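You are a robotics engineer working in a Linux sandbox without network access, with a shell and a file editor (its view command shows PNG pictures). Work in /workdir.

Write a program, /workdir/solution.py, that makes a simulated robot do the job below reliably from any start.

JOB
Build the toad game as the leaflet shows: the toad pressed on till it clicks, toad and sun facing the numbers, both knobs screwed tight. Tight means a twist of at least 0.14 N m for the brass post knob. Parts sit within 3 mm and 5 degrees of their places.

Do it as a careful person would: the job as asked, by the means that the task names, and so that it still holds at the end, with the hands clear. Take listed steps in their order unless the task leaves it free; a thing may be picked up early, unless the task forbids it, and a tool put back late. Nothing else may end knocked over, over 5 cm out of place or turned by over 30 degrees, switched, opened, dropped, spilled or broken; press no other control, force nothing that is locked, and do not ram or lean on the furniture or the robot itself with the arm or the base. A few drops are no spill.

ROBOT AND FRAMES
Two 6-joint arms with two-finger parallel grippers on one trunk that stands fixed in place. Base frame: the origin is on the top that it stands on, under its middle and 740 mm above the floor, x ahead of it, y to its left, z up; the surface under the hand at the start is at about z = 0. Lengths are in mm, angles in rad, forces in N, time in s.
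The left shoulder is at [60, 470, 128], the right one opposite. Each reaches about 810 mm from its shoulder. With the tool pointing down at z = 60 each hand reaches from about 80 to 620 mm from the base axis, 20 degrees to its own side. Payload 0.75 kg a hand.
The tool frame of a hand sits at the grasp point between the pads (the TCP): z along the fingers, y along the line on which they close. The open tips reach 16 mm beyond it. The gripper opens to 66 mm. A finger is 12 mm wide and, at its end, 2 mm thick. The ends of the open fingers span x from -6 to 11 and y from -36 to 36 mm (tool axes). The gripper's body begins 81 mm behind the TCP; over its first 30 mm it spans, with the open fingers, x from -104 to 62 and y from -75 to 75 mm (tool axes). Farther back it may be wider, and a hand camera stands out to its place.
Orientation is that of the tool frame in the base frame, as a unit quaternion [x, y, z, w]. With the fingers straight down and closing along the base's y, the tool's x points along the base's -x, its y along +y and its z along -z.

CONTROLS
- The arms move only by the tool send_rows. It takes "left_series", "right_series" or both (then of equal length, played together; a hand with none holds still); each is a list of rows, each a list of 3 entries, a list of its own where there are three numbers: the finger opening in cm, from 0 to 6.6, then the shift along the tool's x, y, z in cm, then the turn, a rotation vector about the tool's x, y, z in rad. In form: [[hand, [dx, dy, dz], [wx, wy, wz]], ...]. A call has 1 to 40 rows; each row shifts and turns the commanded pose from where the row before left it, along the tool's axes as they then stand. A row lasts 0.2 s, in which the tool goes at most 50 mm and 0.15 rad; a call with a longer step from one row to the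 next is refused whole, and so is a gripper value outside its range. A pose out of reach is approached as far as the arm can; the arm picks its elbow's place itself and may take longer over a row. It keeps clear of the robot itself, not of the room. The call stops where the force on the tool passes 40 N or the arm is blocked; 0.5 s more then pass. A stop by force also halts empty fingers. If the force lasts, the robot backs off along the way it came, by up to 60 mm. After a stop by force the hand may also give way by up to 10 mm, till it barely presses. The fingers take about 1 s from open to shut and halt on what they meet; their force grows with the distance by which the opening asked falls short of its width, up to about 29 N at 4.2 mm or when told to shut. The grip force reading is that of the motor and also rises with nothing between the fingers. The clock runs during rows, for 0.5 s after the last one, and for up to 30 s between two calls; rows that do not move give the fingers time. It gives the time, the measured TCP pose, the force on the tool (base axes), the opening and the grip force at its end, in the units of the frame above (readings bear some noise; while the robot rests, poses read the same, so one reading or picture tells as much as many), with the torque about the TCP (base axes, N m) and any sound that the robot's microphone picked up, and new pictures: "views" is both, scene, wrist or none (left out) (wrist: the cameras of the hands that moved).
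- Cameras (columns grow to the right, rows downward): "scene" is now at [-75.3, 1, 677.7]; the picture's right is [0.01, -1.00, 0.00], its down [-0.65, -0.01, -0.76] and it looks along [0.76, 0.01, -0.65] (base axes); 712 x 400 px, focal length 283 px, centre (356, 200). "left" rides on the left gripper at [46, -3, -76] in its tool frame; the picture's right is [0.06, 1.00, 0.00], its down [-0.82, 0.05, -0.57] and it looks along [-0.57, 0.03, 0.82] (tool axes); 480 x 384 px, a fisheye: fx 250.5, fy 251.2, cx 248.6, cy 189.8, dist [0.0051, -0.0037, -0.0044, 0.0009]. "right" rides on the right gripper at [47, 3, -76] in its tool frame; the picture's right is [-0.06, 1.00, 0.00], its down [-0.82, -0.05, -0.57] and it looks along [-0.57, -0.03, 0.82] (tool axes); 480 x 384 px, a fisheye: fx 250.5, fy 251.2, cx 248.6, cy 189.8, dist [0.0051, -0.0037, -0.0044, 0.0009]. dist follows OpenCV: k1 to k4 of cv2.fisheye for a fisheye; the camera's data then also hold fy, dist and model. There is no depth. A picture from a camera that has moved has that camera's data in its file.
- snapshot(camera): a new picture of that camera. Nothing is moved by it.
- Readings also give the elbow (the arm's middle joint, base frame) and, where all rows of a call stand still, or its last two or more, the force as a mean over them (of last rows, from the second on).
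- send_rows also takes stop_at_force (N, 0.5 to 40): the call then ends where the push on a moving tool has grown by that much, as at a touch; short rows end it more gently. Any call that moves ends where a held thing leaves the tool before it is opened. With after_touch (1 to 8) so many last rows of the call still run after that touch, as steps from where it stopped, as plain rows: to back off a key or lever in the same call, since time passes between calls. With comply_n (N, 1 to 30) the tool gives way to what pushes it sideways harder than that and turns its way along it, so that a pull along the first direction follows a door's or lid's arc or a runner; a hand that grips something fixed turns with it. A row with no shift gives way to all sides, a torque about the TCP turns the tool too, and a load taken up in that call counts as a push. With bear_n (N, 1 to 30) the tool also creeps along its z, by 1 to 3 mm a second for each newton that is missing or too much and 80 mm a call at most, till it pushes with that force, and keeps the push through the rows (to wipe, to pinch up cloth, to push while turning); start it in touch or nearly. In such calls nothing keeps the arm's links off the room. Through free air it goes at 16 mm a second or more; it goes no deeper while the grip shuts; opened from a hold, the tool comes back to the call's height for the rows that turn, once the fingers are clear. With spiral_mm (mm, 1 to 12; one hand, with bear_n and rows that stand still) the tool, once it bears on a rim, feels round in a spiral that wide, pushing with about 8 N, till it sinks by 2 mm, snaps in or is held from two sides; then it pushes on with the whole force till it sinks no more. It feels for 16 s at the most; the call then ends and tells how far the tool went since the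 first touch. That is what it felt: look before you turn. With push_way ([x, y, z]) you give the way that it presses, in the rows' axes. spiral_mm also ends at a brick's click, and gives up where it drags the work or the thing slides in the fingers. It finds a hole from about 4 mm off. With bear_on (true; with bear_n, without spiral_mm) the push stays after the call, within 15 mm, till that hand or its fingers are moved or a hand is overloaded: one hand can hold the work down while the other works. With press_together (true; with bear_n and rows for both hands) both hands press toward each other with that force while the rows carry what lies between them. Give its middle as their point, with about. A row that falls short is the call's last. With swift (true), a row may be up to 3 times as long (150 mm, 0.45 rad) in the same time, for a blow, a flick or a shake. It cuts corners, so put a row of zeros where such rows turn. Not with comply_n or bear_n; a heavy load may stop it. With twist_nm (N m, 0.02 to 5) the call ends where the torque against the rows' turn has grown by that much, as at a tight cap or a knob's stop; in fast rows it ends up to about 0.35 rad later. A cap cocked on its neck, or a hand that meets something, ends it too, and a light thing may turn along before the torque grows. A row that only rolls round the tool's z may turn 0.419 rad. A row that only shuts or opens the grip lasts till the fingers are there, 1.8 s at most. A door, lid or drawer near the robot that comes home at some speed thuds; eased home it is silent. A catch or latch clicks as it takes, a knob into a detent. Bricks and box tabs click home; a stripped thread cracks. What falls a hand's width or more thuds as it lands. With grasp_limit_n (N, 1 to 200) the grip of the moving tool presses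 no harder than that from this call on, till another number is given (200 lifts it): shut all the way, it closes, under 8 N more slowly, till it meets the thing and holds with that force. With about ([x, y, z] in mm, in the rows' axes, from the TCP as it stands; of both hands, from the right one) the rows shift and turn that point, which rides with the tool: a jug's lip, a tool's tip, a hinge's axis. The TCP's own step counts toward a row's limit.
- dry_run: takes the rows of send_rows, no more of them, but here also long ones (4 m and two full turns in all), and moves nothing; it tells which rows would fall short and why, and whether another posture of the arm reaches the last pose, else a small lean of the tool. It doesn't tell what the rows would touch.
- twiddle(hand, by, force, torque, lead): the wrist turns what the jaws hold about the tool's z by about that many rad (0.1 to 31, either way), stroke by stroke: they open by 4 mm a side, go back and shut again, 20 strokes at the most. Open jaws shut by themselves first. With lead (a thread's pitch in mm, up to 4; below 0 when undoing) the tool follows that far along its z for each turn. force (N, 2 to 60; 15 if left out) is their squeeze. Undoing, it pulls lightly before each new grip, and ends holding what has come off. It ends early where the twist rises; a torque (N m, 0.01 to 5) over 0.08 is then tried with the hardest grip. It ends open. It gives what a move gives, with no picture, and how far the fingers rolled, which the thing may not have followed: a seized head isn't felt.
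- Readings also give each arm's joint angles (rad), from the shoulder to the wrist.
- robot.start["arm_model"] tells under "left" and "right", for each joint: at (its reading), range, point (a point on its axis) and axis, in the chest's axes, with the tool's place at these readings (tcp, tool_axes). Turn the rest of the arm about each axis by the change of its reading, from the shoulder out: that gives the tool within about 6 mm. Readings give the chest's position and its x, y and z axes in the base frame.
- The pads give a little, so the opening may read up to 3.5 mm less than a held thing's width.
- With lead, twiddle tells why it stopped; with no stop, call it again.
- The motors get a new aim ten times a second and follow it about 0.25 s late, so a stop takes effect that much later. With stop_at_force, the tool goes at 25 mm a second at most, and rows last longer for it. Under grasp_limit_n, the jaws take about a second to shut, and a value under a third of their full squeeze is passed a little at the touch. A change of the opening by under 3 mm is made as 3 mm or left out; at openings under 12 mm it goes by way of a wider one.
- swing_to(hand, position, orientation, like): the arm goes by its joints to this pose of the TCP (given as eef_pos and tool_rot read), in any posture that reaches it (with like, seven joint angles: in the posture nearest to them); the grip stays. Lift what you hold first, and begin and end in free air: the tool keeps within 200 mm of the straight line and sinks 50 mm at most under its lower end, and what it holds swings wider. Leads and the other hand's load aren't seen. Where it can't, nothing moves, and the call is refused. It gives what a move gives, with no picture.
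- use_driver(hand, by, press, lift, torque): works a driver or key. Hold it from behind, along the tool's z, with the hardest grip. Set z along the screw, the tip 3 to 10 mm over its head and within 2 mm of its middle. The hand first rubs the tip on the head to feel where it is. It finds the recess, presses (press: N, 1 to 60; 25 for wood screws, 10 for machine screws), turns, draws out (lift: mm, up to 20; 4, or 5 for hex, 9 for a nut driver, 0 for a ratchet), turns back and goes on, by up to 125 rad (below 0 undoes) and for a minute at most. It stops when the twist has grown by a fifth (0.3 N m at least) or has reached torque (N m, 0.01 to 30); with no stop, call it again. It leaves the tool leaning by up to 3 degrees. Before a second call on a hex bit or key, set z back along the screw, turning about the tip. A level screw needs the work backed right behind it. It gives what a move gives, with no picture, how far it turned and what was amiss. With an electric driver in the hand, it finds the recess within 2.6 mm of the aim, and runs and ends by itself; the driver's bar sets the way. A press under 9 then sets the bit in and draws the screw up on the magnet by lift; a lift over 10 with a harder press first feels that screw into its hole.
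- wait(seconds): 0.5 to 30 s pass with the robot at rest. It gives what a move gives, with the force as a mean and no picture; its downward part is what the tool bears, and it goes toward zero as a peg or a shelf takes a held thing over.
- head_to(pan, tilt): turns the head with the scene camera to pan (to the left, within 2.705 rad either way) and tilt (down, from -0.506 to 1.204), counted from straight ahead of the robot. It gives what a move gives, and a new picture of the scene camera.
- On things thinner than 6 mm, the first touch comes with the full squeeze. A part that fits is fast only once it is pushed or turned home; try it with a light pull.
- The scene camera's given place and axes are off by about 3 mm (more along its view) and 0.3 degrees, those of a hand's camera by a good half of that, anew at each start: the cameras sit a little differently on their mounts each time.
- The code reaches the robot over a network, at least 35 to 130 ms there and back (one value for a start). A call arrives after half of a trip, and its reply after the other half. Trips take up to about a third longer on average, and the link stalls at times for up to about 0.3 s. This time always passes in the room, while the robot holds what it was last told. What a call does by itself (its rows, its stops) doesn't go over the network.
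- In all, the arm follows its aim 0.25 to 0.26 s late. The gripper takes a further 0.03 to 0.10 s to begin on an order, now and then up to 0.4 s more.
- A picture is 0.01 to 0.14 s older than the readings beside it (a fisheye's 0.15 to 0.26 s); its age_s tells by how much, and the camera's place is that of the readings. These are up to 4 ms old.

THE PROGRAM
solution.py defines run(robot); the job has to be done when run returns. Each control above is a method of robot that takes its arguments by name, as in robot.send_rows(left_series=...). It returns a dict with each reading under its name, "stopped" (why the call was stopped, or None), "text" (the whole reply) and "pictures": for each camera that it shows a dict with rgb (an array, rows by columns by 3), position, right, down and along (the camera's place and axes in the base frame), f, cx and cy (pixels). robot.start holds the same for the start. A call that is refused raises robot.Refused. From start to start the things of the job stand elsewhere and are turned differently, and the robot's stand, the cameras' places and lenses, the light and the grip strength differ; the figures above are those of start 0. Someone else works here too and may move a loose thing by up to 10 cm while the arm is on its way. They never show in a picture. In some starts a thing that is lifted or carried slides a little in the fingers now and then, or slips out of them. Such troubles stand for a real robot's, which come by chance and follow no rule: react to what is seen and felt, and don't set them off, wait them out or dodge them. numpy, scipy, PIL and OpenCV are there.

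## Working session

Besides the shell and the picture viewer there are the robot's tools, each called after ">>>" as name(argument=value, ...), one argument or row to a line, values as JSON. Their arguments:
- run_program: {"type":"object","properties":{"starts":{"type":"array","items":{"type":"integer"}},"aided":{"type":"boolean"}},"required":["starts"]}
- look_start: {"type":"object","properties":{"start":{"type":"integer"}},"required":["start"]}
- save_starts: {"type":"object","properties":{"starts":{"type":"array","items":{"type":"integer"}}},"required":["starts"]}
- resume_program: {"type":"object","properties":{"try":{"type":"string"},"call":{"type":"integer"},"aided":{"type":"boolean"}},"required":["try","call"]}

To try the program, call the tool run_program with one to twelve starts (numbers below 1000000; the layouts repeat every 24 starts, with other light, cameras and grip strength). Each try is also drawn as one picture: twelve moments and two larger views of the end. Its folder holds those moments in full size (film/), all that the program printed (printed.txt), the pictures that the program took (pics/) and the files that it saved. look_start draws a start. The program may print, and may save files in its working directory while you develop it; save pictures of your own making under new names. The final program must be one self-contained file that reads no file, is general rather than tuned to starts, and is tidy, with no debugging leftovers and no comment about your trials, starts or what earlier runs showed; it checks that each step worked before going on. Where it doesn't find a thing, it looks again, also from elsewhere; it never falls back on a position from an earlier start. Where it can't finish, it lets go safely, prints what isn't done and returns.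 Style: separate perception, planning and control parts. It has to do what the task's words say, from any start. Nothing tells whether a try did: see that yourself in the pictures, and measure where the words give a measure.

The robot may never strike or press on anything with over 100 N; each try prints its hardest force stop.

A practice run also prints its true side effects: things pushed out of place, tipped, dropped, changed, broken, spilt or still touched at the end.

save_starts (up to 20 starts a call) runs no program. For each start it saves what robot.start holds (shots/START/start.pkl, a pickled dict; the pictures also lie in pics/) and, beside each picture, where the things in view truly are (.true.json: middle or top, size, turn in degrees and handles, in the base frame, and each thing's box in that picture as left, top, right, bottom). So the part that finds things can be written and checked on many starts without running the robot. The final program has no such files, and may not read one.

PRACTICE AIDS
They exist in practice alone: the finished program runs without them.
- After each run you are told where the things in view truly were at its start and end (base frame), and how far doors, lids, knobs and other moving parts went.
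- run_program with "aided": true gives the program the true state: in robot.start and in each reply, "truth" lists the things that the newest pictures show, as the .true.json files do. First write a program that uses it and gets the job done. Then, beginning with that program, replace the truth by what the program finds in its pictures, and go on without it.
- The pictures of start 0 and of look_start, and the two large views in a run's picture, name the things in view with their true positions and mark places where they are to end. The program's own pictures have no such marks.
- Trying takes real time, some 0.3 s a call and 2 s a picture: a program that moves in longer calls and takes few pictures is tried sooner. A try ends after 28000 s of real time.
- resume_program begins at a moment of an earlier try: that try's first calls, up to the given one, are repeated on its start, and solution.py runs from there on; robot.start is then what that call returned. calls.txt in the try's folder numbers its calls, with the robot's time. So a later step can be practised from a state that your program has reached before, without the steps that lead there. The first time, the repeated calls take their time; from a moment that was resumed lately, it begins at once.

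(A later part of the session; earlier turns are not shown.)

```bash
cd /workdir; cat src/c_vision.py
```

```text
# =============================================================================
# PERCEPTION: pictures, and models fitted to their edges and colours
# =============================================================================
# Ranges of log(red / green), log(blue / green) and log(green), each taken relative to the table top.
COLOURS = {
    "wood": ((0.11, 0.62), (-0.6, 0.15), (-4.0, -0.25)), "pale": ((0.06, 0.5), (-0.6, -0.04), (-2.0, 0.4)),
    "red": ((0.5, 2.5), (-0.6, 0.35), (-4.0, 0.0)), "green": ((-1.2, -0.25), (-0.5, 0.15), (-3.0, 0.3)),
    "brass": ((-0.1, 0.45), (-3.0, -0.33), (-2.5, 0.5)), "yellow": ((-0.1, 0.3), (-3.0, -0.38), (-1.6, 0.5)),
    "cream": ((-0.06, 0.12), (-0.25, 0.06), (-1.1, 0.5)), "grey": ((-0.2, 0.0), (0.07, 0.32), (-1.2, 0.2)),
    "chrome": ((-0.25, 0.13), (-0.17, 0.4), (-2.2, 1.5)),
}


class Picture:
    """One picture with its lens; points are given in the camera's frame (right, down, along)."""

    def __init__(self, data):
        self.rgb = np.asarray(data["rgb"])
        self.height, self.width = self.rgb.shape[:2]
        self.focal = np.array([data["f"], data.get("fy", data["f"])], float)
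        self.middle = np.array([data["cx"], data["cy"]], float) - 0.5
        self.lens = np.asarray(data["dist"], float) if data.get("model") == "fisheye" else None
        axes = Rotation.from_matrix(np.c_[data["right"], data["down"], data["along"]]).as_matrix()
        self.reported = pose(axes, data["position"])
        tone = np.sqrt(self.rgb.astype(np.float32) / 255 + 0.02)
        self.tone = cv2.GaussianBlur(tone, (0, 0), 0.6)
        self.white = np.array([190.0, 172.0, 140.0])
        self._maps = {}

    def colour_map(self, colour):
        """How well each pixel fits a colour, from 0 to 1."""
        if colour not in self._maps:
            red, green, blue = np.log((cv2.GaussianBlur(self.rgb.astype(np.float32), (0, 0), 0.7) + 2) / self.white).T
            fits = [np.clip(0.5 + np.minimum(value - low, high - value) / fade, 0, 1)
                    for value, (low, high), fade in zip((red - green, blue - green, green), COLOURS[colour], (0.08, 0.1, 0.3))]
            fits += [self.standing_out().T] if colour == "chrome" else []
            self._maps[colour] = np.ascontiguousarray(np.prod(fits, axis=0).T, np.float32)
        return self._maps[colour]

    def standing_out(self):
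        """How far each pixel differs from the ground round it, from 0 to 1."""
        tone = np.minimum(250 * self.tone, 255).astype(np.uint8)
        differences = [250 * self.tone - 0.5 - cv2.medianBlur(tone, size) for size in (31, 71)]
        contrast = np.max([np.abs(d).mean(2) + 2 * np.abs(d[..., 0] - d[..., 2]) for d in differences], axis=0)
        return cv2.GaussianBlur(np.clip((contrast - 8) / 14, 0, 1), (0, 0), 0.8)

    def edge_maps(self, blur):
        """For eight directions, by how much each pixel is more of an edge than its surroundings."""
        if blur not in self._maps:
            smooth = cv2.GaussianBlur(self.tone, (0, 0), 0.6)
            gx, gy = (cv2.Sobel(smooth, cv2.CV_32F, dx, 1 - dx, scale=1 / 8) for dx in (1, 0))
            xx, xy, yy = (gx * gx).mean(2), (gx * gy).mean(2), (gy * gy).mean(2)
            angle, strength = 0.5 * np.arctan2(2 * xy, xx - yy), (xx + yy) / (xx + yy + 0.015 ** 2)
            layers = [(strength * np.cos(angle - k * math.pi / 8) ** 8).astype(np.float32) for k in range(8)]
            self._maps[blur] = np.array([cv2.GaussianBlur(a, (0, 0), blur) - cv2.GaussianBlur(a, (0, 0), 3 * blur + 2) for a in layers]) * blur
        return self._maps[blur]

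    def _bend(self, angle):
        k, square = self.lens, angle * angle
        return angle * (1 + square * (k[0] + square * (k[1] + square * (k[2] + square * k[3]))))

    def project(self, points):
        if self.lens is None:
            return points[..., :2] / np.maximum(points[..., 2:], 1.0) * self.focal + self.middle
        side = np.maximum(np.hypot(points[..., 0], points[..., 1]), 1e-9)
        bent = self._bend(np.minimum(np.arctan2(side, points[..., 2]), 1.7))
        return points[..., :2] * (bent / side)[..., None] * self.focal + self.middle

    def rays(self, pixels):
        plane = (np.asarray(pixels, float) - self.middle) / self.focal
        if self.lens is None:
            return unit(np.concatenate([plane, np.ones_like(plane[..., :1])], axis=-1))
        bent = np.maximum(np.linalg.norm(plane, axis=-1, keepdims=True), 1e-9)
        angle = bent.copy()
        for _ in range(4):
            angle += bent - self._bend(angle)
        return np.concatenate([plane / bent * np.sin(angle), np.cos(angle)], axis=-1)

    def slopes(self, points):
        """How the pixels change with the points: n x 2 x 3."""
        here = self.project(points)
        return np.stack([(self.project(points + 0.01 * axis) - here) / 0.01 for axis in np.eye(3)], axis=-1)

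    def grid(self, step):
        """Every so many pixels, as rows by columns by 2."""
        return np.stack(np.meshgrid(np.arange(0, self.width, step), np.arange(0, self.height, step)), axis=-1) + (step - 1) / 2

    def contains(self, pixels, margin=3):
        inside = np.all((pixels >= margin) & (pixels <= np.array([self.width, self.height]) - 1 - margin), axis=-1)
        if self.lens is None:
            return inside
        return inside & (np.linalg.norm(pixels - self.middle, axis=-1) < 262 - margin)


def lookup(image, pixels):
    """The image at the pixels (... x 2), interpolated."""
    grid = pixels.reshape(-1, 2).astype(np.float32)
    count = len(grid)
    grid = np.resize(grid, (count // 512 + 1, 512, 2)) if count else np.zeros((1, 512, 2), np.float32)
    values = cv2.remap(image, grid, None, cv2.INTER_LINEAR, borderMode=cv2.BORDER_REPLICATE)
    return values.reshape(-1, *image.shape[2:])[:count].reshape(pixels.shape[:-1] + image.shape[2:])


class Link:
    """A pose that a fit may change; it is drawn back to its home."""
    pinned = False

    def __init__(self, T):
        self.set(T)
        self.covariance = np.zeros((6, 6))

    def set(self, T):
        self.T, self.home, self.pinned = T.copy(), T.copy(), False

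    def accept(self, looseness):
        """Moves the home, unless it is pinned, to where a fit has put the link, along the axes on which it is loose."""
        loose = np.r_[np.broadcast_to(looseness[0], 3) > 0.4, np.broadcast_to(looseness[1], 3) > 0.4]
        self.home = self.home @ step_pose(step_between(self.home, self.T) * loose * (not self.pinned))


def chain_pose(chain):
    return functools.reduce(np.matmul, [link.T for link in chain], np.eye(4))


class Item:
    """A shape at the end of a chain of links."""

    def __init__(self, shape, chain):
        self.shape, self.chain = shape, list(chain)

    @property
    def T(self):
        return chain_pose(self.chain)


class View:
    """A picture, the links to its camera, the items that may show in it, where it is blind, and its loose links."""

    def __init__(self, picture, chain, items=(), blind=None, free=()):
        self.picture, self.chain, self.items, self.free = picture, list(chain), list(items), dict(free)
        self.blind = np.zeros((picture.height, picture.width), np.uint8) if blind is None else blind

    @property
    def T(self):
        return chain_pose(self.chain)

    def pixels(self, points):
        return self.picture.project(apply(inv(self.T), points))

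    def first_hits(self, rays, items):
        """For rays from the camera (base axes), how many of their lengths away the nearest of some items lies."""
        eye, nearest = self.T[:3, 3], np.full(len(rays), np.inf)
        for item in items:
            back = inv(item.T)
            nearest = np.minimum(nearest, item.shape.hit(apply(back, eye), rays @ back[:3, :3].T))
        return nearest

    def in_sight(self, points):
        """Which points of the base frame the picture shows."""
        local = apply(inv(self.T), points)
        pixels = self.picture.project(local)
        shown = self.picture.contains(pixels) & (local[:, 2] > 5) & (lookup(self.blind, pixels) == 0)
        rays = points[shown] - self.T[:3, 3]
        shown[shown] = self.first_hits(rays, self.items) > 1 - 0.6 / np.linalg.norm(rays, axis=1)
        return shown

    def shows_well(self, points):
        """Which points of the ground a small thing would be seen on, whole and from near enough."""
        near = np.linalg.norm(points - self.T[:3, 3], axis=1) < 1.5 * self.picture.focal[0]
        return near & self.in_sight(points + 4 * EZ) & self.in_sight(points + 30 * EZ)

    def depth_map(self, items, step=3):
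        """How far each pixel sees among some items; 0 where the picture is blind."""
        grid = self.picture.grid(step)
        depth = self.first_hits(self.picture.rays(grid.reshape(-1, 2)) @ self.T[:3, :3].T, items).reshape(grid.shape[:2])
        depth = np.where(self.picture.contains(grid), depth, 0).repeat(step, 0).repeat(step, 1)
        return np.where(self.blind, 0, depth[:self.picture.height, :self.picture.width])

    def others(self, item):
        return [other for other in self.items if other.chain[-1] is not item.chain[-1]]

    def room_for(self, item):
        """How far each pixel sees without an item; 0 where it shows another thing of the same shape."""
        others = self.others(item)
        twins = self.depth_map([other for other in others if other.shape is item.shape])
        return np.where(ndimage.minimum_filter(np.where(twins > 0, twins, np.inf), 5) < np.inf, 0, self.depth_map(others))

    def unexplained(self, item):
        """1 for each pixel, but 0 near the edges of things other than an item."""
        mask = np.ones(self.blind.shape, np.uint8)
        for other in self.others(item):
            index, shape = self.edges(other)[0], other.shape
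            points = shape.point[index] + np.linspace(-0.4, 0.4, 5)[:, None, None] * shape.direction[index] * shape.length[index, None]
            pixels = self.pixels(apply(other.T, points.reshape(-1, 3)))
            column, row = np.round(pixels[self.picture.contains(pixels)]).astype(int).T
            mask[row, column] = 0
        return cv2.erode(mask, np.ones((3, 3), np.uint8))

    def edges(self, item):
        """The item's visible edge points: their index and the number of pixels that each stands for."""
        shape = item.shape
        to_camera = inv(self.T) @ item.T
        sight = unit(inv(to_camera)[:3, 3] - shape.point)
        a, b = np.sum(sight * shape.normal_a, axis=1), np.sum(sight * shape.normal_b, axis=1)
        index = np.flatnonzero(np.where(shape.soft, a * b < 0, (a > 0) | (b > 0)))
        index = index[self.in_sight(apply(item.T, shape.point[index] + 0.1 * (shape.normal_a[index] + shape.normal_b[index])))]
        ends = [self.picture.project(apply(to_camera, shape.point[index] + k * shape.direction[index])) for k in (0, 1)]
        return index, np.linalg.norm(ends[1] - ends[0], axis=1) * shape.length[index]

    def colour_share(self, item):
        """How well the item's visible skin has its colours, and how many pixels it covers."""
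        shape, T = item.shape, item.T
        stride = len(shape.skin) // 600 + 1
        skin, normal, colours = shape.skin[::stride], shape.skin_normal[::stride], shape.skin_colour[::stride]
        sight = apply(inv(T), self.T[:3, 3]) - skin
        facing = np.sum(unit(sight) * normal, axis=1)
        shown = (facing > 0.15) & np.isin(colours, list(COLOURS))
        shown[shown] = self.in_sight(apply(T, skin[shown] + 0.3 * normal[shown]))
        area = stride * facing * (2 * shape.spacing * self.picture.focal[0]) ** 2 / np.sum(sight ** 2, axis=1)
        pixels = self.pixels(apply(T, skin))
        good = sum(area[mine] @ lookup(self.picture.colour_map(colour), pixels[mine])
                   for colour in set(colours[shown]) for mine in [shown & (colours == colour)])
        return good / max(area[shown].sum(), 1e-9), area[shown].sum()


class EdgeMatch:
    """The edges of a picture that lie near the edge points of one item."""
    CANDIDATES = 4

    def __init__(self, view, item):
        self.view, self.item = view, item
        self.index, self.extent = view.edges(item)
        self.points = item.shape.point[self.index]

    def seek(self, reach):
        view = self.view
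        to_camera = inv(view.T) @ self.item.T
        self.origin = view.picture.project(apply(to_camera, self.points))
        tangent = unit(view.picture.project(apply(to_camera, self.points + self.item.shape.direction[self.index])) - self.origin)
        self.normal = np.c_[-tangent[:, 1], tangent[:, 0]]
        offsets = np.arange(-reach - 1.5, reach + 1.6, 0.5)
        line = self.origin[:, None] + offsets[:, None] * self.normal[:, None]
        profile = sum(lookup(view.picture.tone, line + k * tangent[:, None]) for k in (-1.5, 0, 1.5)) / 3
        slope = np.sqrt(np.mean((profile[:, 2:] - profile[:, :-2]) ** 2, axis=2))
        before, here, after = slope[:, :-2], slope[:, 1:-1], slope[:, 2:]
        strength = np.where((here > before) & (here >= after), here, 0)
        place = offsets[2:-2] + 0.25 * (before - after) / np.minimum(before - 2 * here + after, -1e-9)
        best = np.argsort(-strength, axis=1)[:, :self.CANDIDATES]
        strength = np.take_along_axis(strength, best, 1)
        self.offset = np.where(strength > 0, np.take_along_axis(place, best, 1), 0)
        self.trust = strength ** 2 / (strength ** 2 + 0.012 ** 2) * np.sqrt(np.minimum(strength / 0.05, 1))

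    def residuals(self, spread):
        """For each point: the way to the edge in pixels, how much it counts, and the point in the camera's frame."""
        local = apply(inv(self.view.T) @ self.item.T, self.points)
        misses = self.offset - np.sum((self.view.picture.project(local) - self.origin) * self.normal, axis=1)[:, None]
        shares = self.trust * np.exp(-0.5 * (misses / spread) ** 2)
        total = shares.sum(1)
        return (shares * misses).sum(1) / (total + 1e-9), total / (total + 0.15), local

    def borne_out(self):
        """The length in pixels of the item's edges that the picture bears out."""
        return float(self.residuals(0.7)[1] @ self.extent) / 0.87


def link_slopes(chain, sign, world, pull, columns, jacobian):
    """Adds how the residuals change with each free link of a chain."""
    T = np.eye(4)
    for link in chain:
        T = T @ link.T
        if link in columns:
            rows = np.c_[pull @ T[:3, :3], np.cross(world - T[:3, 3], pull) @ T[:3, :3]]
            jacobian[:, columns[link]:columns[link] + 6] += sign * rows


COARSE_FIT, FINE_FIT = (4.0, 2.8, 1.8, 1.1, 0.7), (2.0, 1.1, 0.7)


def fit(sightings, free, spreads=FINE_FIT):
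    """Moves the free links so that the items' edges meet those in the pictures.

    Sightings pair a view with an item; `free` tells for each link how far it may stray from its home,
    in mm and in degrees about its own axes. The spreads are the pixel tolerances of the rounds.
    """
    columns = {link: 6 * k for k, link in enumerate(free)}
    stiffness = np.concatenate([np.r_[np.broadcast_to(mm, 3), np.broadcast_to(deg, 3) * DEG] for mm, deg in free.values()]) ** -2.0
    for k, spread in enumerate(spreads):
        if k == 0 or spread == 1.1:
            matches = [EdgeMatch(view, item) for view, item in sightings]
        for match in matches:
            match.seek(math.ceil(2.5 * spread))
        for _ in range(3):
            hessian = np.diag(stiffness)
            push = stiffness * np.concatenate([step_between(link.T, link.home) for link in free])
            for match in matches:
                if not len(match.points):
                    continue
                miss, share, local = match.residuals(spread)
                camera = match.view.T
                pull = np.einsum("ni,nij->nj", match.normal, match.view.picture.slopes(local)) @ camera[:3, :3].T
                jacobian = np.zeros((len(miss), len(push)))
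                link_slopes(match.item.chain, 1, apply(camera, local), pull, columns, jacobian)
                link_slopes(match.view.chain, -1, apply(camera, local), pull, columns, jacobian)
                weighted = jacobian.T * (share * match.extent / (10 * spread ** 2))
                hessian += weighted @ jacobian
                push += weighted @ miss
            covariance = np.linalg.inv(hessian)
            step = covariance @ push
            for link, column in columns.items():
                link.T = link.T @ step_pose(step[column:column + 6])
                link.covariance = covariance[column:column + 6, column:column + 6]
    return matches


def support(matches):
    """The share of the visible edges that the pictures bear out; little that is visible counts for little."""
    return sum(match.borne_out() for match in matches) / (sum(match.extent.sum() for match in matches) + 12)


def pose_scores(picture, depth, fresh, shape, poses, count, blur):
    """For poses of a shape in the camera's frame: the sums of its edge and colour fits, and of their weights."""
    def seen(points):
        local = apply(poses, points).astype(np.float32)
        pixels = picture.project(local)
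        column = np.clip(pixels[..., 0] + 0.5, 0, picture.width - 1).astype(int)
        row = np.clip(pixels[..., 1] + 0.5, 0, picture.height - 1).astype(int)
        return local, pixels, row, column, (local[..., 2] > 5) & (np.linalg.norm(local, axis=-1) < depth[row, column] + 5)

    def facing(points, normals):
        return eyes @ normals.T - np.sum(points * normals, axis=1)

    eyes, random, sums = inv(poses)[:, :3, 3], np.random.default_rng(0), np.zeros((4, len(poses)))
    odds = shape.length * np.where(shape.soft, 0.5, 1)
    k = random.choice(len(odds), count * (4 if shape.soft.mean() > 0.5 else 1), p=odds / odds.sum())
    local, pixels, row, column, shown = seen(shape.point[k])
    a, b = facing(shape.point[k], shape.normal_a[k]), facing(shape.point[k], shape.normal_b[k])
    weight = shown * np.where(shape.soft[k], 2.0 * (a * b < 0), (a > 0) | (b > 0))
    along = picture.project(local + shape.direction[k] @ np.swapaxes(poses[:, :3, :3], 1, 2)) - pixels
    layer = np.round(np.arctan2(along[..., 1], along[..., 0]) * 8 / math.pi + 4).astype(int) % 8
    sums[0], sums[1] = np.sum(weight * fresh[row, column] * picture.edge_maps(blur)[layer, row, column], axis=1), weight.sum(1)
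    for colour in set(shape.skin_colour) & set(COLOURS):
        mine = np.flatnonzero(shape.skin_colour == colour)
        k = random.choice(mine, math.ceil(count * len(mine) / len(shape.skin)))
        _, _, row, column, shown = seen(shape.skin[k])
        weight = shown * np.maximum(facing(shape.skin[k], shape.skin_normal[k]), 0) / np.linalg.norm(eyes, axis=1)[:, None]
        sums[2] += np.sum(weight * picture.colour_map(colour)[row, column], axis=1)
        sums[3] += weight.sum(1)
    return sums


def best_poses(views, item, poses, keep, blur=1.6):
    """Those of many poses of an item that suit the views best, no two of them alike."""
    shape = item.shape
    masks = [(view.room_for(item), view.unexplained(item) if shape.radius < 50 else view.blind == 0) for view in views]
    for count, survivors in ((24, len(poses) // 12 + 300), (90, 300), (400, 300)):
        sums = np.hstack([sum(pose_scores(view.picture, *mask, shape, inv(view.T) @ poses[k:k + 1500], count, blur)
                              for view, mask in zip(views, masks)) for k in range(0, len(poses), 1500)])
        scores = sums[0] / (sums[1] + 0.15 * count) + 0.8 * sums[2] / (sums[3] + 0.04 * count)
        poses = poses[np.argsort(-scores)[:survivors]]
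    chosen, corners = [], np.array(list(itertools.product(*zip(shape.low, shape.high))))
    while len(poses) and len(chosen) < keep:
        chosen.append(poses[0])
        apart = np.min([np.linalg.norm(apply(poses, corners) - apply(poses[0] @ S, corners), axis=-1).max(1) for S in shape.symmetries], axis=0)
        poses = poses[apart > 5 + 0.08 * shape.radius]
    return chosen
```

```bash
cd /workdir; cat src/e_kinematics.py src/f_planner.py
```

```text
# =============================================================================
# PLANNING: kinematics, clearance and paths
# =============================================================================
def balls_along(start, end, radius):
    count = math.ceil(norm(np.subtract(end, start)) / (1.1 * radius)) + 1
    return [(*centre, radius) for centre in np.linspace(start, end, count)]


UPPER_BALLS = np.array(balls_along((0, 0, 70), (0, 0, 260), 25) + balls_along((10, 0, 295), UPPER_ARM, 38))
FOREARM_BALLS = np.array(balls_along((0, 0, 30), (0, 0, 60), 38) + balls_along((0, 0, 90), (0, 0, 180), 25)
                         + balls_along((0, 0, 210), (0, 0, 300), 38))
BODY_BALLS = np.array(balls_along((0, 0, -170), (0, 0, -130), 38) + balls_along((3, -52, -97), (3, 52, -97), 29)
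                      + [(-78, 0, -126, 34), (-48, 0, -126, 22), (50, 0, -79, 17), (32, 0, -82, 13)])
FINGER_BALLS = np.array([(x, 0.1 * (14 - z) + radius, z, radius) for z, xs, radius in (
    (14, (-4, 0.5, 5, 9.5), 1.8), (10, (-4, 1, 6, 10.5), 2.0), (5, (-3.5, 1.5, 6.5, 11), 2.5), (-1, (-3, 4.5, 12), 3.2),
    (-8, (-3, 4.5, 12), 4.0), (-16, (-5, 4, 13), 5.0), (-26, (-7, 4, 15), 6.2), (-38, (-10, 3, 16), 7.8),
    (-52, (-14, 3, 21), 9.5), (-68, (-7, 12), 11.5)) for x in xs])


def finger_balls(opening):
    return np.vstack([(FINGER_BALLS + (0, opening / 2, 0, 0)) * (1, side, 1, 1) for side in SIGNS])


@functools.cache
def shape_balls(shape):
    """Points of a shape's skin and edges, far enough apart to be few."""
    points = np.vstack([shape.corners, shape.point, shape.skin])
    _, first = np.unique(np.round(points / max(7.0, shape.radius / 7)), axis=0, return_index=True)
    return np.c_[points[first], np.zeros(len(first))]


class Figure:
    """An arm as balls: links and body with a safety margin, fingers at an opening, and what they hold."""
    LINK_MARGIN, BODY_MARGIN = 8.0, 3.0

    def __init__(self, linkage, opening, load=None, grip=None):
        self.linkage = linkage
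        hand = [BODY_BALLS + (0, 0, 0, self.BODY_MARGIN), finger_balls(opening)]
        if load is not None:
            balls = shape_balls(load)
            hand.append(np.c_[apply(grip, balls[:, :3]), balls[:, 3]])
        margin = (0, 0, 0, self.LINK_MARGIN)
        self.groups = {1: UPPER_BALLS + margin, 2: FOREARM_BALLS + margin, 6: np.vstack(hand)}
        self.radii = np.concatenate([balls[:, 3] for balls in self.groups.values()])

    def centres(self, q):
        frames = self.linkage.frames(q)
        return np.concatenate([apply(frames[k], balls[:, :3]) for k, balls in self.groups.items()], axis=-2)


class Obstacles:
    """The table, shapes at poses as their boxes, and balls."""
    FAR = 40.0

    def __init__(self, placed, balls=None):
        self.groups = [(inv(T), shape, inv(shape.box_poses)) for shape, T in placed]
        self.balls = balls

    def gaps(self, centres, radii):
        """The free space round each ball, told up to FAR."""
        points, radii = centres.reshape(-1, 3), np.broadcast_to(radii, centres.shape[:-1]).ravel()
        gaps = np.minimum(points[:, 2] - radii, self.FAR)
        for back, shape, box_backs in self.groups:
            local = apply(back, points)
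            outside = np.maximum(np.maximum(shape.low - local, local - shape.high), 0)
            near = np.flatnonzero(np.linalg.norm(outside, axis=1) - radii < gaps)
            if len(near):
                beyond = np.abs(apply(box_backs, local[near])) - shape.box_halves[:, None]
                distance = np.linalg.norm(np.maximum(beyond, 0), axis=2) + np.minimum(beyond.max(2), 0)
                gaps[near] = np.minimum(gaps[near], distance.min(0) - radii[near])
        if self.balls is not None:
            gaps = np.minimum(gaps, (cdist(points, self.balls[:, :3]) - self.balls[:, 3]).min(1) - radii)
        return gaps.reshape(centres.shape[:-1])

    def floor(self, points):
        """The height of the highest surface over or under each point."""
        heights = np.zeros(len(points))
        for back, shape, _ in self.groups:
            tops = apply(back, np.c_[points[:, :2], np.full(len(points), 400.0)])
            for solid in shape.solids:
                enter, leave = solid.crossing(tops, -back[None, :3, 2])
                local = tops - enter[:, None] * back[:3, 2]
                met = enter < leave
                for x, y, radius, _, _ in shape.holes:
                    met &= np.hypot(local[:, 0] - x, local[:, 1] - y) > radius
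                heights[met] = np.maximum(heights[met], 400 - enter[met])
        return heights

    def clearance(self, figure, qs):
        """The least free space round the figure in each posture; -inf for a posture that is nan."""
        qs = np.atleast_2d(qs)
        least = np.full(len(qs), -np.inf)
        valid = np.flatnonzero(np.isfinite(qs).all(1))
        for k in range(0, len(valid), 64):
            batch = valid[k:k + 64]
            least[batch] = self.gaps(figure.centres(qs[batch]), figure.radii).min(1)
        return least


def joint_distance(a, b):
    """About how far the arm's farthest point travels between two postures."""
    return np.linalg.norm((a - b) * JOINT_WEIGHT, axis=-1)


def joint_line(a, b, spacing=10.0):
    return np.linspace(a, b, math.ceil(joint_distance(a, b) / spacing) + 2)


def plan_path(figure, obstacles, start, goal, margin=16.0, rounds=400):
    """Postures from start to goal between which straight joint moves are free; None if none are found.

    The margin fades in from what the two ends have themselves.
    """
    at_start, at_goal = np.minimum(obstacles.clearance(figure, np.array([start, goal])) - 1.0, margin)

    def free(a, b):
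        line = joint_line(a, b)
        needed = np.minimum(margin, np.minimum(at_start + 0.12 * joint_distance(line, start), at_goal + 0.12 * joint_distance(line, goal)))
        return all(np.all(obstacles.clearance(figure, line[k::step]) >= needed[k::step]) for k, step in ((2, 4), (0, 4), (1, 2)))

    def raised(q):
        postures = figure.linkage.joints(np.array([moved(figure.linkage.tool(q), h * EZ) for h in (40, 80, 130)]))
        return [p for p in (*postures, q - (0, 0.12, 0, 0, 0, 0), q - (0, 0.3, 0, 0, 0, 0)) if np.isfinite(p).all()]

    if free(start, goal):
        return [start, goal]
    random = np.random.default_rng(0)
    trees = [[[start]], [[goal]]]
    seeds = [q for pair in itertools.zip_longest(raised(start), raised(goal)) for q in pair if q is not None]
    for k in range(rounds):
        spread = np.array([0.3, 0.25, 0.3, 0.4, 0.3, 0.5]) * (1 + k / 100)
        sample = start + random.random() * (goal - start) + spread * random.normal(size=6) - (0, 0.25, 0, 0, 0, 0)
        sample = seeds[k] if k < len(seeds) else np.clip(sample, JOINT_LOW, JOINT_HIGH)
        if obstacles.clearance(figure, sample)[0] < min(margin, max(at_start, at_goal)):
            continue
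        branches = []
        for tree in trees:
            nearest = sorted(tree, key=lambda branch: joint_distance(branch[-1], sample))[:2]
            branches.append(next((branch + [sample] for branch in nearest if free(branch[-1], sample)), None))
            tree += [branches[-1]] if branches[-1] else []
        if all(branches):
            path, k = branches[0] + branches[1][-2::-1], 0
            while k < len(path) - 2:
                if free(path[k], path[k + 2]):
                    del path[k + 1]
                else:
                    k += 1
            return path
    return None
def edge_information(view, item):
    """What a view would tell of an item's pose: 6 x 6, for shifts and for turns times its radius."""
    index, extent = view.edges(item)
    shape = item.shape
    sight = shape.point[index] - apply(inv(item.T), view.T[:3, 3])
    across = unit(np.cross(shape.direction[index], sight))
    rows = np.c_[across, np.cross(shape.point[index] - shape.centre, across) / shape.radius]
    rows *= view.picture.focal[0] / np.linalg.norm(sight, axis=1)[:, None]
    return rows.T @ (rows * extent[:, None]) / 10


POST_OPENING, POST_RISE, BACK_OFF, LIFT = 44.0, 55.0, 50.0, 25.0


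def glide(A, B, swing=None, spacing=12.0):
    """Upright poses from A to B; the yaw changes by `swing`, or else the short way."""
    swing = wrap(yaw_of(B) - yaw_of(A)) if swing is None else swing
    count = math.ceil(max(norm(B[:2, 3] - A[:2, 3]), 170 * abs(swing)) / spacing) + 1
    poses = turn(EZ, yaw_of(A) + np.linspace(0, swing, count))
    poses[:, :2, 3] = np.linspace(A[:2, 3], B[:2, 3], count)
    return poses


def leading(flags):
    """How many of the flags along the last axis are true before the first false one."""
    return np.cumprod(flags, axis=-1).sum(-1)


class Planner:
    """Chooses postures, paths and grasps for the arms among the things of the scene."""
    GAZE = 17 * DEG

    def __init__(self, scene, arms):
        self.scene, self.arms = scene, arms

    def other(self, arm):
        return self.arms[arm is self.arms[0]]

    def obstacles(self, arm=None, without=(), later=()):
        """What stands on the table; with an arm, also the other arm and its load, now and in later postures."""
        placed = [(thing.shape, thing.T) for thing in self.scene.things if not thing.held and thing not in without]
        if arm is None:
            return Obstacles(placed)
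        other = self.other(arm)
        figure = other.figure(without)
        return Obstacles(placed, np.vstack([np.c_[figure.centres(q), figure.radii] for q in (other.posture, *later)]))

    def path(self, arm, goal):
        figure, obstacles = arm.figure(), self.obstacles(arm)
        return plan_path(figure, obstacles, arm.posture, goal) if obstacles.clearance(figure, goal)[0] > -2 else None

    def rise(self, arm):
        """By how much a hand has to go straight up for what it holds to be clear."""
        heights, obstacles = span(LIFT, 85, 5), self.obstacles()
        load = apply(arm.load.T, shape_balls(arm.load.shape)[:, :3])
        gaps = obstacles.gaps(load + heights[:, None, None] * EZ, 0.0).min(1)
        return heights[np.argmax(np.minimum(gaps, 7))]

    def roll_room(self, arm, thing, opening):
        """How far a hand that is round a thing can turn back, and on, about its own axis."""
        angles = span(0, 5.6, 0.1)[:, None] * [-1, 1]
        postures = np.tile(arm.posture_for(moved(arm.T, 12 * EZ)), (angles.size, 1))
        postures[:, 5] += arm.linkage.signs[5] * angles.T.ravel()
        free = self.obstacles(arm, [thing]).clearance(Figure(arm.linkage, opening), postures) > 6
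        return 0.1 * np.maximum(leading((free & (np.abs(postures[:, 5]) < 2.65)).reshape(2, -1)[:, 1:]), 1)

    def gazes(self, arm, target, distances, lowest_deg, later=()):
        """Postures, clear of everything, in which the hand's camera has a point in the open part of its picture."""
        cameras = combos(pose(position=target), turns(EZ, 24), turns(EY, 13, 90 + lowest_deg, 180), turns(EZ, 30),
                         slide(-EZ, distances), turn(EX, -self.GAZE))
        postures = arm.linkage.joints(cameras @ inv(arm.mount.T))
        postures = postures[np.isfinite(postures).all(1) & (np.abs(postures[:, 3]) < 1.5)]
        postures = postures[np.random.default_rng(0).permutation(len(postures))[:500]]
        return postures[self.obstacles(arm, later=later).clearance(arm.figure(), postures) > 22]

    def viewpoint(self, arm, things, distances, lowest_deg, unlike=(), known=0.0, tries=30):
        """The posture from which the arm's camera tells most of some things, with a bonus for differing from others."""
        postures = self.gazes(arm, np.mean([thing.middle for thing in things], axis=0), distances, lowest_deg)
        if not len(postures):
            return None
        costs = joint_distance(postures, arm.posture) / 500
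        if len(unlike):
            costs = -np.min([np.linalg.norm(postures - q, axis=1) for q in unlike], axis=0) * 3
        order = np.argsort(costs[:4 * tries])[:tries]
        items = self.scene.things + self.other(arm).items()

        def gain(posture):
            view = View(arm.picture, [Link(arm.linkage.tool(posture)), arm.mount], items, arm.blind())
            return np.mean([np.linalg.slogdet(np.eye(6) + known + edge_information(view, thing))[1] for thing in things]) / 2

        return postures[max(order, key=lambda k: gain(postures[k]) - costs[k])]

    def watch_post(self, arm, thing, target, later=(), known=0.0):
        """The posture from which the arm's camera adds most to what is known of a thing and of what lies round a point."""
        near = 85 + thing.shape.radius * 0.7
        choices = (self.gazes(arm, target, near + np.add(extra, (0, 30, 70)), 15, later) for extra in (0, 90, 180))
        postures = next((choice for choice in choices if len(choice) > 3), np.zeros((0, 6)))
        postures = postures[np.argsort(joint_distance(postures[:150], arm.posture))[:60]]
        items = self.scene.things + self.other(arm).items()

        def gain(posture):
            view = View(arm.picture, [Link(arm.linkage.tool(posture)), arm.mount], items, arm.blind())
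            blur = np.trace(np.linalg.inv(np.eye(6) + known + edge_information(view, thing)))
            return -math.log(blur) - joint_distance(posture, arm.posture) / 700

        return max(postures, key=gain, default=None)

    def outlook(self, arm, points):
        """The posture from which the arm's camera sees most of many points of the ground."""
        postures = self.gazes(arm, points.mean(0), (210, 260, 310), 50)[:24]
        items = self.scene.things + self.other(arm).items()

        def seen(posture):
            view = View(arm.picture, [Link(arm.linkage.tool(posture)), arm.mount], items, arm.blind())
            return np.mean(view.shows_well(points)) - joint_distance(posture, arm.posture) / 8000

        return max(postures, key=seen, default=None)

    def crowding(self, poses):
        """For poses of the cabinet: how far it would push into the trays, and three times that for other things."""
        worst = np.zeros(len(poses))
        for thing in self.scene.things:
            if thing.kind != "cabinet" and thing.carrier is None:
                tray = thing.kind in FURNITURE
                points = apply(thing.T, shape_balls(thing.shape)[:, :3] if thing.kind in SMALL else thing.shape.point[::3])
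                points = points[(points[:, 2] < STUD_Z) & (np.abs(points[:, 1] - poses[0, 1, 3]) < 300)]
                if len(points):
                    inside = np.min(SHAPES["cabinet"].high[:2] - np.abs(apply(inv(poses), points)[..., :2]), axis=2).max(1)
                    worst += np.maximum(inside + 2, 0) if tray else 3 * np.maximum(inside + 8, 0)
        return worst

    def cabinet_tracks(self, goal):
        """Tracks along which the cabinet can slide to a goal: to a spot with room, round there, and on; the best first."""
        start, tracks = self.scene.one("cabinet").T, []
        short = wrap(yaw_of(goal) - yaw_of(start))
        spots = [start, goal, *grid_poses((0, 120), (-45, 45), 15) @ goal]
        for swing in (short, short - math.copysign(2 * math.pi, short))[:1 + (abs(short) > 140 * DEG)]:
            options = []
            for spot in spots:
                first, last = (flat(*spot[:2, 3], yaw_of(T)) for T in (start, goal))
                track = np.vstack([glide(start, first), glide(first, last, swing)[1:], glide(last, goal)[1:]])
                options.append((self.crowding(track[::2]).max() + 0.25 * len(track) + 0.03 * spot[0, 3], track))
            tracks.append(min(options, key=lambda option: option[0])[1])
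        return tracks

    def post_grips(self, track):
        """Grips on two posts, one for each arm, with which the cabinet can go farthest along a track; and how far."""
        cabinet, choices = self.scene.one("cabinet"), []
        grips = pinches([shift(*post, POST_Z - 20) for post in POSTS], (0, 90, 180, 270), (0, 20, -20))
        others, everything = self.obstacles(without=[cabinet]), self.obstacles()
        for arm in self.arms:
            figure, tools = Figure(arm.linkage, POST_OPENING), track[None] @ grips[:, None]
            postures, above = (arm.linkage.joints(moved(tools, height * EZ)) for height in (0, POST_RISE))
            steady = np.abs(np.diff(postures, axis=1, prepend=postures[:, :1])).max(2) < 0.35
            steady[:, 0] &= np.minimum(everything.clearance(figure, postures[:, 0]), everything.clearance(figure, above[:, 0])) > 3
            counts = leading(steady & np.isfinite(above).all(2))
            counts = [leading(others.clearance(figure, q[:count]) > 6) for q, count in zip(postures, counts)]
            choices.append([(count, grip, figure.centres(q[:count]), figure.radii) for count, grip, q in zip(counts, grips, postures) if count > 1])
        best, most = (0, None), 0
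        pairs = sorted(itertools.product(*choices), key=lambda pair: -min(pair[0][0], pair[1][0]))
        for (count_a, grip_a, balls_a, radii), (count_b, grip_b, balls_b, _) in pairs:
            lean = 0.5 * (grip_a[2, 2] + grip_b[2, 2] + 2) / (1 - math.cos(20 * DEG))
            if min(count_a, count_b) - lean > most and norm(grip_a[:2, 3] - grip_b[:2, 3]) > 100:
                count = leading([np.min(cdist(a, b) - radii - radii[:, None]) > 12 for a, b in zip(balls_a, balls_b)])
                if count - lean > most:
                    best, most = (count, (grip_a, grip_b)), count - lean
        return best
```

```bash
cd /workdir; cat src/g_routes.py
```

```text
Grasp = collections.namedtuple("Grasp", "pose width gape cost")
Hold = collections.namedtuple("Hold", "arm grasp cost")
Route = collections.namedtuple("Route", "cost hold way target taker", defaults=[None])


def pinches(places, yaws_deg, tilts_deg):
    """Tool poses that pinch from above at places: the line of closing is y turned by a yaw, and the hand leans about it."""
    return combos(places, turn(EZ, np.multiply(yaws_deg, DEG)), turn(EY, math.pi + np.multiply(tilts_deg, DEG)), shift(*-PAD))


def board_pinches(shape):
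    """Pinches on a board's faces, along its upper and lower edge, and across it for when it lies flat."""
    yaws = (0, 180)[:3 - len(shape.symmetries)]
    reach = shape.high[0] - 17
    for x in np.linspace(-reach, reach, 9):
        top = 200 - shape.hit(np.array([x, 0, 200.0]), -EZ[None])[0]
        yield pinches(shift(x, 0, top - 12), yaws, span(-75, 75, 15)), 6.0, 20.0, abs(x) / 80
        yield pinches(shift(x, 0, 12), yaws, span(90, 270, 30)), 6.0, 20.0, abs(x) / 80 + 1
        if top < 56 and abs(x) < 1 or top < 41:
            for face in SIGNS:
                lying = shift(x, 4.5 * face, top / 2) @ turn(EX, -face * math.pi / 2)
                yield pinches(lying, yaws, (0, 20, -20)), top, 16.0, abs(x) / 40 + 2


def part_pinches(kind):
    """Families of pinches on a thing: poses, width, spare opening, cost."""
    if kind == "deck":
        for z, cost in ((17.2, 0), (19, 1.5)):
            yield pinches(shift(0, 30, z), (0, 180), span(-30, 30, 7.5)), 14.0, 18.0, cost
    elif kind == "toad":
        for z, cost in ((11.5, 0), (14, 0.3)):
            for skew in (0, 12, -12, 24, -24):
                yield pinches(shift(z=z), (90 + skew, 270 + skew), span(-40, 40, 10)), 45.2, 20.0, cost + abs(skew) / 8
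    elif kind == "wheel":
        for z, roll, cost in ((11, 0, 0), (13, 0, 0.5), (15, 0, 1.5), (14, 12, 2.5), (14, -12, 2.5)):
            yield pinches(shift(z=z) @ turn(EX, roll * DEG), 0, span(-40, 40, 10)), 21.6, 18.0, cost
        yield pinches(shift(z=WHEEL_HUB_Z) @ turn(EX, math.pi / 4) @ shift(z=11), (0, 180), span(-20, 20, 10)), 2.8, 13.0, 2
    elif kind == "knob":
        for z, cost in ((9.5, 0), (11.5, 0.5)):
            yield pinches(shift(z=z), 0, span(-50, 50, 10)) @ shift(PAD[0]), 25.4, 16.0, cost
        yield pinches(shift(z=5), 0, span(60, 300, 30)), 25.4, 16.0, 2
        yield pinches(shift(z=9.3) @ turn(EX, math.pi / 2), (0, 180), (0, 30, -30)), 18.7, 16.0, 3
    elif kind == "bridge":
        yield pinches(shift(z=33), 0, span(-50, 50, 10)), 11.8, 18.0, 0
        for side, back in itertools.product(SIGNS, (2.5, 5.5)):
            foot = shift(26 * side, 0, 6.4)
            yield combos(foot, turns(EY, 20), pinches(shift(z=back), 0, 0)), 14.7, 16.0, 1.5 + back / 5
            yield combos(foot, turns(EZ, 45, -45, 45), turns(EX, 15, -150, 150), pinches(shift(z=back), 90, 0)), 14.7, 14.0, 1.5 + back / 5
    else:
        yield from board_pinches(SHAPES[kind])


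@functools.cache
def grasps_of(kind):
    """The ways to take a thing, but for its symmetries, in which the open hand gets to it untouched."""
    grasps, shape = [], SHAPES[kind]
    for poses, width, spare, cost in part_pinches(kind):
        gape = min(width + spare, OPEN)
        balls = np.vstack([BODY_BALLS, finger_balls(width + (8 if kind == "toad" else 3))])
        for T in poses:
            if min(np.min(shape.depth(apply(T @ shift(z=-back), balls[:, :3])) - balls[:, 3]) for back in (0, 10, 20)) > -0.5:
                grasps.append(Grasp(T, width, gape, cost))
    return grasps


def strain(postures):
    """How awkward postures are: near the joints' ends, or stretched out."""
    room = np.minimum(postures - JOINT_LOW, JOINT_HIGH - postures)
    return np.sum(np.exp(-room / 0.12), axis=-1) + 3 * np.exp(-room[..., 2] / 0.25)


def awkwardness(kind, grasp):
    """How ill a grasp suits the fitting of an upright thing."""
    lever, lean = norm(apply(grasp.pose, PAD)[:2]), math.acos(np.clip(-grasp.pose[2, 2], -1, 1))
    if kind == "knob":
        return 0.0 if lean < 7 * DEG and norm(apply(grasp.pose, PAD * EZ)[:2]) < 3 else math.inf
    return lever / 12 * (kind != "deck") + (lean / (25 * DEG)) ** 2


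class Router:
    """Finds the cheapest way of a thing to its goal: in one hand, by way of a resting place, or from hand to hand."""
    REST_COST, HANDOVER_COST, DETOUR_COST = 7.0, 7.0, 14.0

    def __init__(self, planner, thing, goal, depth):
        self.planner, self.thing, self.goal, self.depth = planner, thing, goal, depth
        self.arms, self.obstacles = planner.arms, planner.obstacles(without=[thing])
        self.grasps = list(grasps_of(thing.kind))
        if thing.held:
            width = thing.carrier.width
            self.grasps.append(Grasp(inv(thing.in_hand), width, min(width + 14, OPEN), 0.0))
        self.poses = np.array([grasp.pose for grasp in self.grasps])
        self.symmetries = np.array(thing.shape.symmetries)
        self.takes = np.array([grasp.cost for grasp in self.grasps])
        self.retakes = np.where(np.arange(len(self.grasps)) < len(grasps_of(thing.kind)), self.takes, np.inf)

    def holds(self, T, rise, checked=True):
        """For the thing at a pose, by arm and grasp: what it costs to be there, and which symmetry does best."""
        tools = combos(T, self.symmetries, self.poses)
        gapes = np.tile([grasp.gape for grasp in self.grasps], len(self.symmetries))
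        costs = np.full((2, len(tools)), np.inf)
        down = np.flatnonzero(tools[:, 2, 2] < -0.4)
        stages = np.array([tools[down], tools[down] @ shift(z=-BACK_OFF), moved(tools[down], rise * EZ)])
        for arm, cost in zip(self.arms, costs):
            postures = arm.linkage.joints(stages)
            sound = np.abs(postures - postures[0]).max(axis=(0, 2)) < 0.8
            cost[down[sound]] = strain(postures[:, sound]).max(0) + 2 * (1 + tools[down[sound], 2, 2])
            for gape in set(gapes[down[sound]]) if checked else ():
                figure, mine = Figure(arm.linkage, gape), sound & (gapes[down] == gape)
                gaps = self.obstacles.gaps(figure.centres(postures[0, mine]), figure.radii)
                tips = figure.radii < 2.6
                gap = np.minimum(gaps[:, tips].min(1) + 0.5, gaps[:, ~tips].min(1))
                gap[gap > 0] = np.minimum(gap[gap > 0], self.obstacles.clearance(figure, postures[1, mine][gap > 0]) - 2)
                cost[down[mine]] += np.where(gap > 1, 5 * np.exp(-gap / 2.5), np.inf)
        costs = costs.reshape(2, len(self.symmetries), -1)
        return costs.min(1), costs.argmin(1)

    def hold(self, a, g, symmetry=0, cost=0.0):
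        grasp = self.grasps[g]
        return Hold(self.arms[a], grasp._replace(pose=self.symmetries[symmetry] @ grasp.pose), cost)

    def rests(self):
        """Upright poses on flat ground with room all round."""
        shape, scene = self.thing.shape, self.planner.scene
        if self.thing.kind not in SMALL:
            return []
        spots = scene.spots((290, 620), (-400, 400), 15, without=[self.thing])
        radius = np.linalg.norm(shape.corners[:, :2], axis=1).max() + 10
        rim = spots[:, None] + np.c_[ring(radius, 12), np.zeros(12)]
        level = np.abs(self.obstacles.floor(rim.reshape(-1, 3)).reshape(-1, 12) - spots[:, 2:]).max(1) < 1
        spots, chosen = spots[level & (np.abs(self.obstacles.floor(spots) - spots[:, 2]) < 1)], []
        for spot in sorted(spots, key=lambda spot: abs(spot[1]) + spot[0]):
            if all(norm(spot - other) > 14 + 0.12 * abs(spot[1]) + 20 * (spot[2] < 30) for other in chosen):
                chosen.append(spot)
        yaws = np.eye(4) if self.thing.kind == "knob" else turns(EZ, 45, 0, 359 / min(len(shape.symmetries), 2))
        return [T for spot in chosen[:70] for T in combos(pose(position=spot), yaws)]

    def by_rest(self, starts, ends):
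        """By arm and grasp: the cost of going on by way of a resting place, and that place."""
        def onward(T, checked):
            costs, symmetries = self.holds(T, LIFT, checked)
            return costs + self.REST_COST + np.min(costs + self.retakes + ends), symmetries

        best, places = np.full(ends.shape, np.inf), np.zeros((*ends.shape, 4, 4))
        hopes = [(np.min(starts + onward(T, False)[0]), T) for T in self.rests()]
        for hope, T in sorted(hopes, key=lambda pair: pair[0])[:60]:
            if hope >= np.min(starts + best):
                break
            costs, symmetries = onward(T, True)
            better = costs < best
            best[better], places[better] = costs[better], T @ self.symmetries[symmetries[better]]
        return best, places

    def apart(self, giver, taker):
        """Whether two hands can hold the thing together, and each can back off."""
        def balls(grasp):
            hand = np.vstack([BODY_BALLS, finger_balls(grasp.gape), finger_balls(grasp.width)[:16]])
            return apply(grasp.pose, hand[:, :3]), hand[:, 3], grasp.pose[:3, 2]

        (a, radii, way_a), (b, _, way_b) = balls(giver), balls(taker)
        needed = (radii + np.minimum(radii, 7))[:, None] + radii + np.minimum(radii, 7)
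        return all(np.all(cdist(a - back_a * way_a, b - back_b * way_b) > needed) for back_a, back_b in ((0, 0), (25, 0), (0, 25)))

    def meeting(self, giver, taker):
        """The cost and the pose at which the thing best passes from one hold to the other."""
        spins = np.array([pose(R) for R in Rotation.random(500, random_state=0).as_matrix()])
        spots = [shift(x, y, z) for x in (390, 470) for y in (-90, 0, 90) for z in (200, 270)]
        poses = combos(spots, np.vstack([turns(EZ, 10), spins]), shift(*-self.thing.shape.centre))
        costs, postures, figures = np.zeros(len(poses)), [], []
        for hold in (giver, taker):
            tools = poses @ hold.grasp.pose
            q = hold.arm.linkage.joints(np.array([tools, tools @ shift(z=-BACK_OFF)]))
            sound = np.abs(q[0] - q[1]).max(1) < 0.6
            costs += np.where(sound, strain(q).max(0) + 1.5 * (1 + tools[:, 2, 2]) + 0.4 * np.abs(q[0, :, 3]), np.inf)
            postures.append(q)
            figures.append(Figure(hold.arm.linkage, hold.grasp.gape, self.thing.shape, inv(hold.grasp.pose)))
        costs += poses[:, 2, 3] / 200
        for k in np.argsort(costs)[:40]:
            if costs[k] < np.inf and all(self.obstacles.clearance(figure, q[:, k]).min() > 25 for figure, q in zip(figures, postures)):
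                a, b = (figure.centres(q[0, k])[:len(UPPER_BALLS) + len(FOREARM_BALLS)] for figure, q in zip(figures, postures))
                if cdist(a, b).min() > 110:
                    return costs[k] / 2, poses[k]
        return np.inf, None

    def by_handover(self, starts, symmetries, ends):
        pairs = [(starts[a, i] + ends[1 - a, j], a, i, j) for a in (0, 1)
                 for i in np.flatnonzero(starts[a] < np.inf) for j in np.flatnonzero(ends[1 - a] < np.inf)]
        best, tried = Route(np.inf, None, None, None), 0
        for cost, a, i, j in sorted(pairs)[:6000]:
            if cost + self.HANDOVER_COST + 2 > best.cost or tried > 30:
                break
            giver = self.hold(a, i, symmetries[a, i])
            for taker in (self.hold(1 - a, j, k) for k in range(0, len(self.symmetries), len(self.symmetries) // 9 + 1)):
                if self.apart(giver.grasp, taker.grasp):
                    tried += 1
                    extra, T = self.meeting(giver, taker)
                    if cost + self.HANDOVER_COST + extra < best.cost:
                        best = Route(cost + self.HANDOVER_COST + extra, giver, "hand over", T, taker)
        return best

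    def route(self, last_way=None):
        """The hold to begin with and what to do with it next: fit the thing, rest it or hand it over."""
        thing = self.thing
        if thing.held:
            starts, symmetries = np.full((2, len(self.grasps)), np.inf), np.zeros((2, len(self.grasps)), int)
            starts[self.arms.index(thing.carrier.arm), -1] = 0
        else:
            starts, symmetries = self.holds(thing.T, LIFT)
            starts += self.takes
        ends, turned = self.holds(self.goal, self.depth + 15)
        ends += [awkwardness(thing.kind, grasp) for grasp in self.grasps]

        def cheapest(way, costs, targets):
            a, g = np.unravel_index(np.argmin(starts + costs), costs.shape)
            return Route(starts[a, g] + costs[a, g], self.hold(a, g, symmetries[a, g]), way, targets[a, g])

        routes = [cheapest("fit", ends, self.goal @ self.symmetries[turned])]
        if routes[0].cost > starts.min() + ends.min() + self.REST_COST:
            leans = np.array([1 + grasp.pose[2, 2] for grasp in self.grasps])
            detours = np.minimum(ends, self.DETOUR_COST + 4 * leans + np.minimum(ends.min(1, keepdims=True), self.DETOUR_COST))
            routes.append(cheapest("rest", *self.by_rest(starts, detours)))
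            routes.append(self.by_handover(starts, symmetries, (ends if last_way == "hand over" else detours) + self.retakes))
        best = min(routes, key=lambda route: route.cost)
        if best.cost == np.inf:
            raise Trouble(f"there is no way to bring the {thing.kind} to its place")
        return best
```

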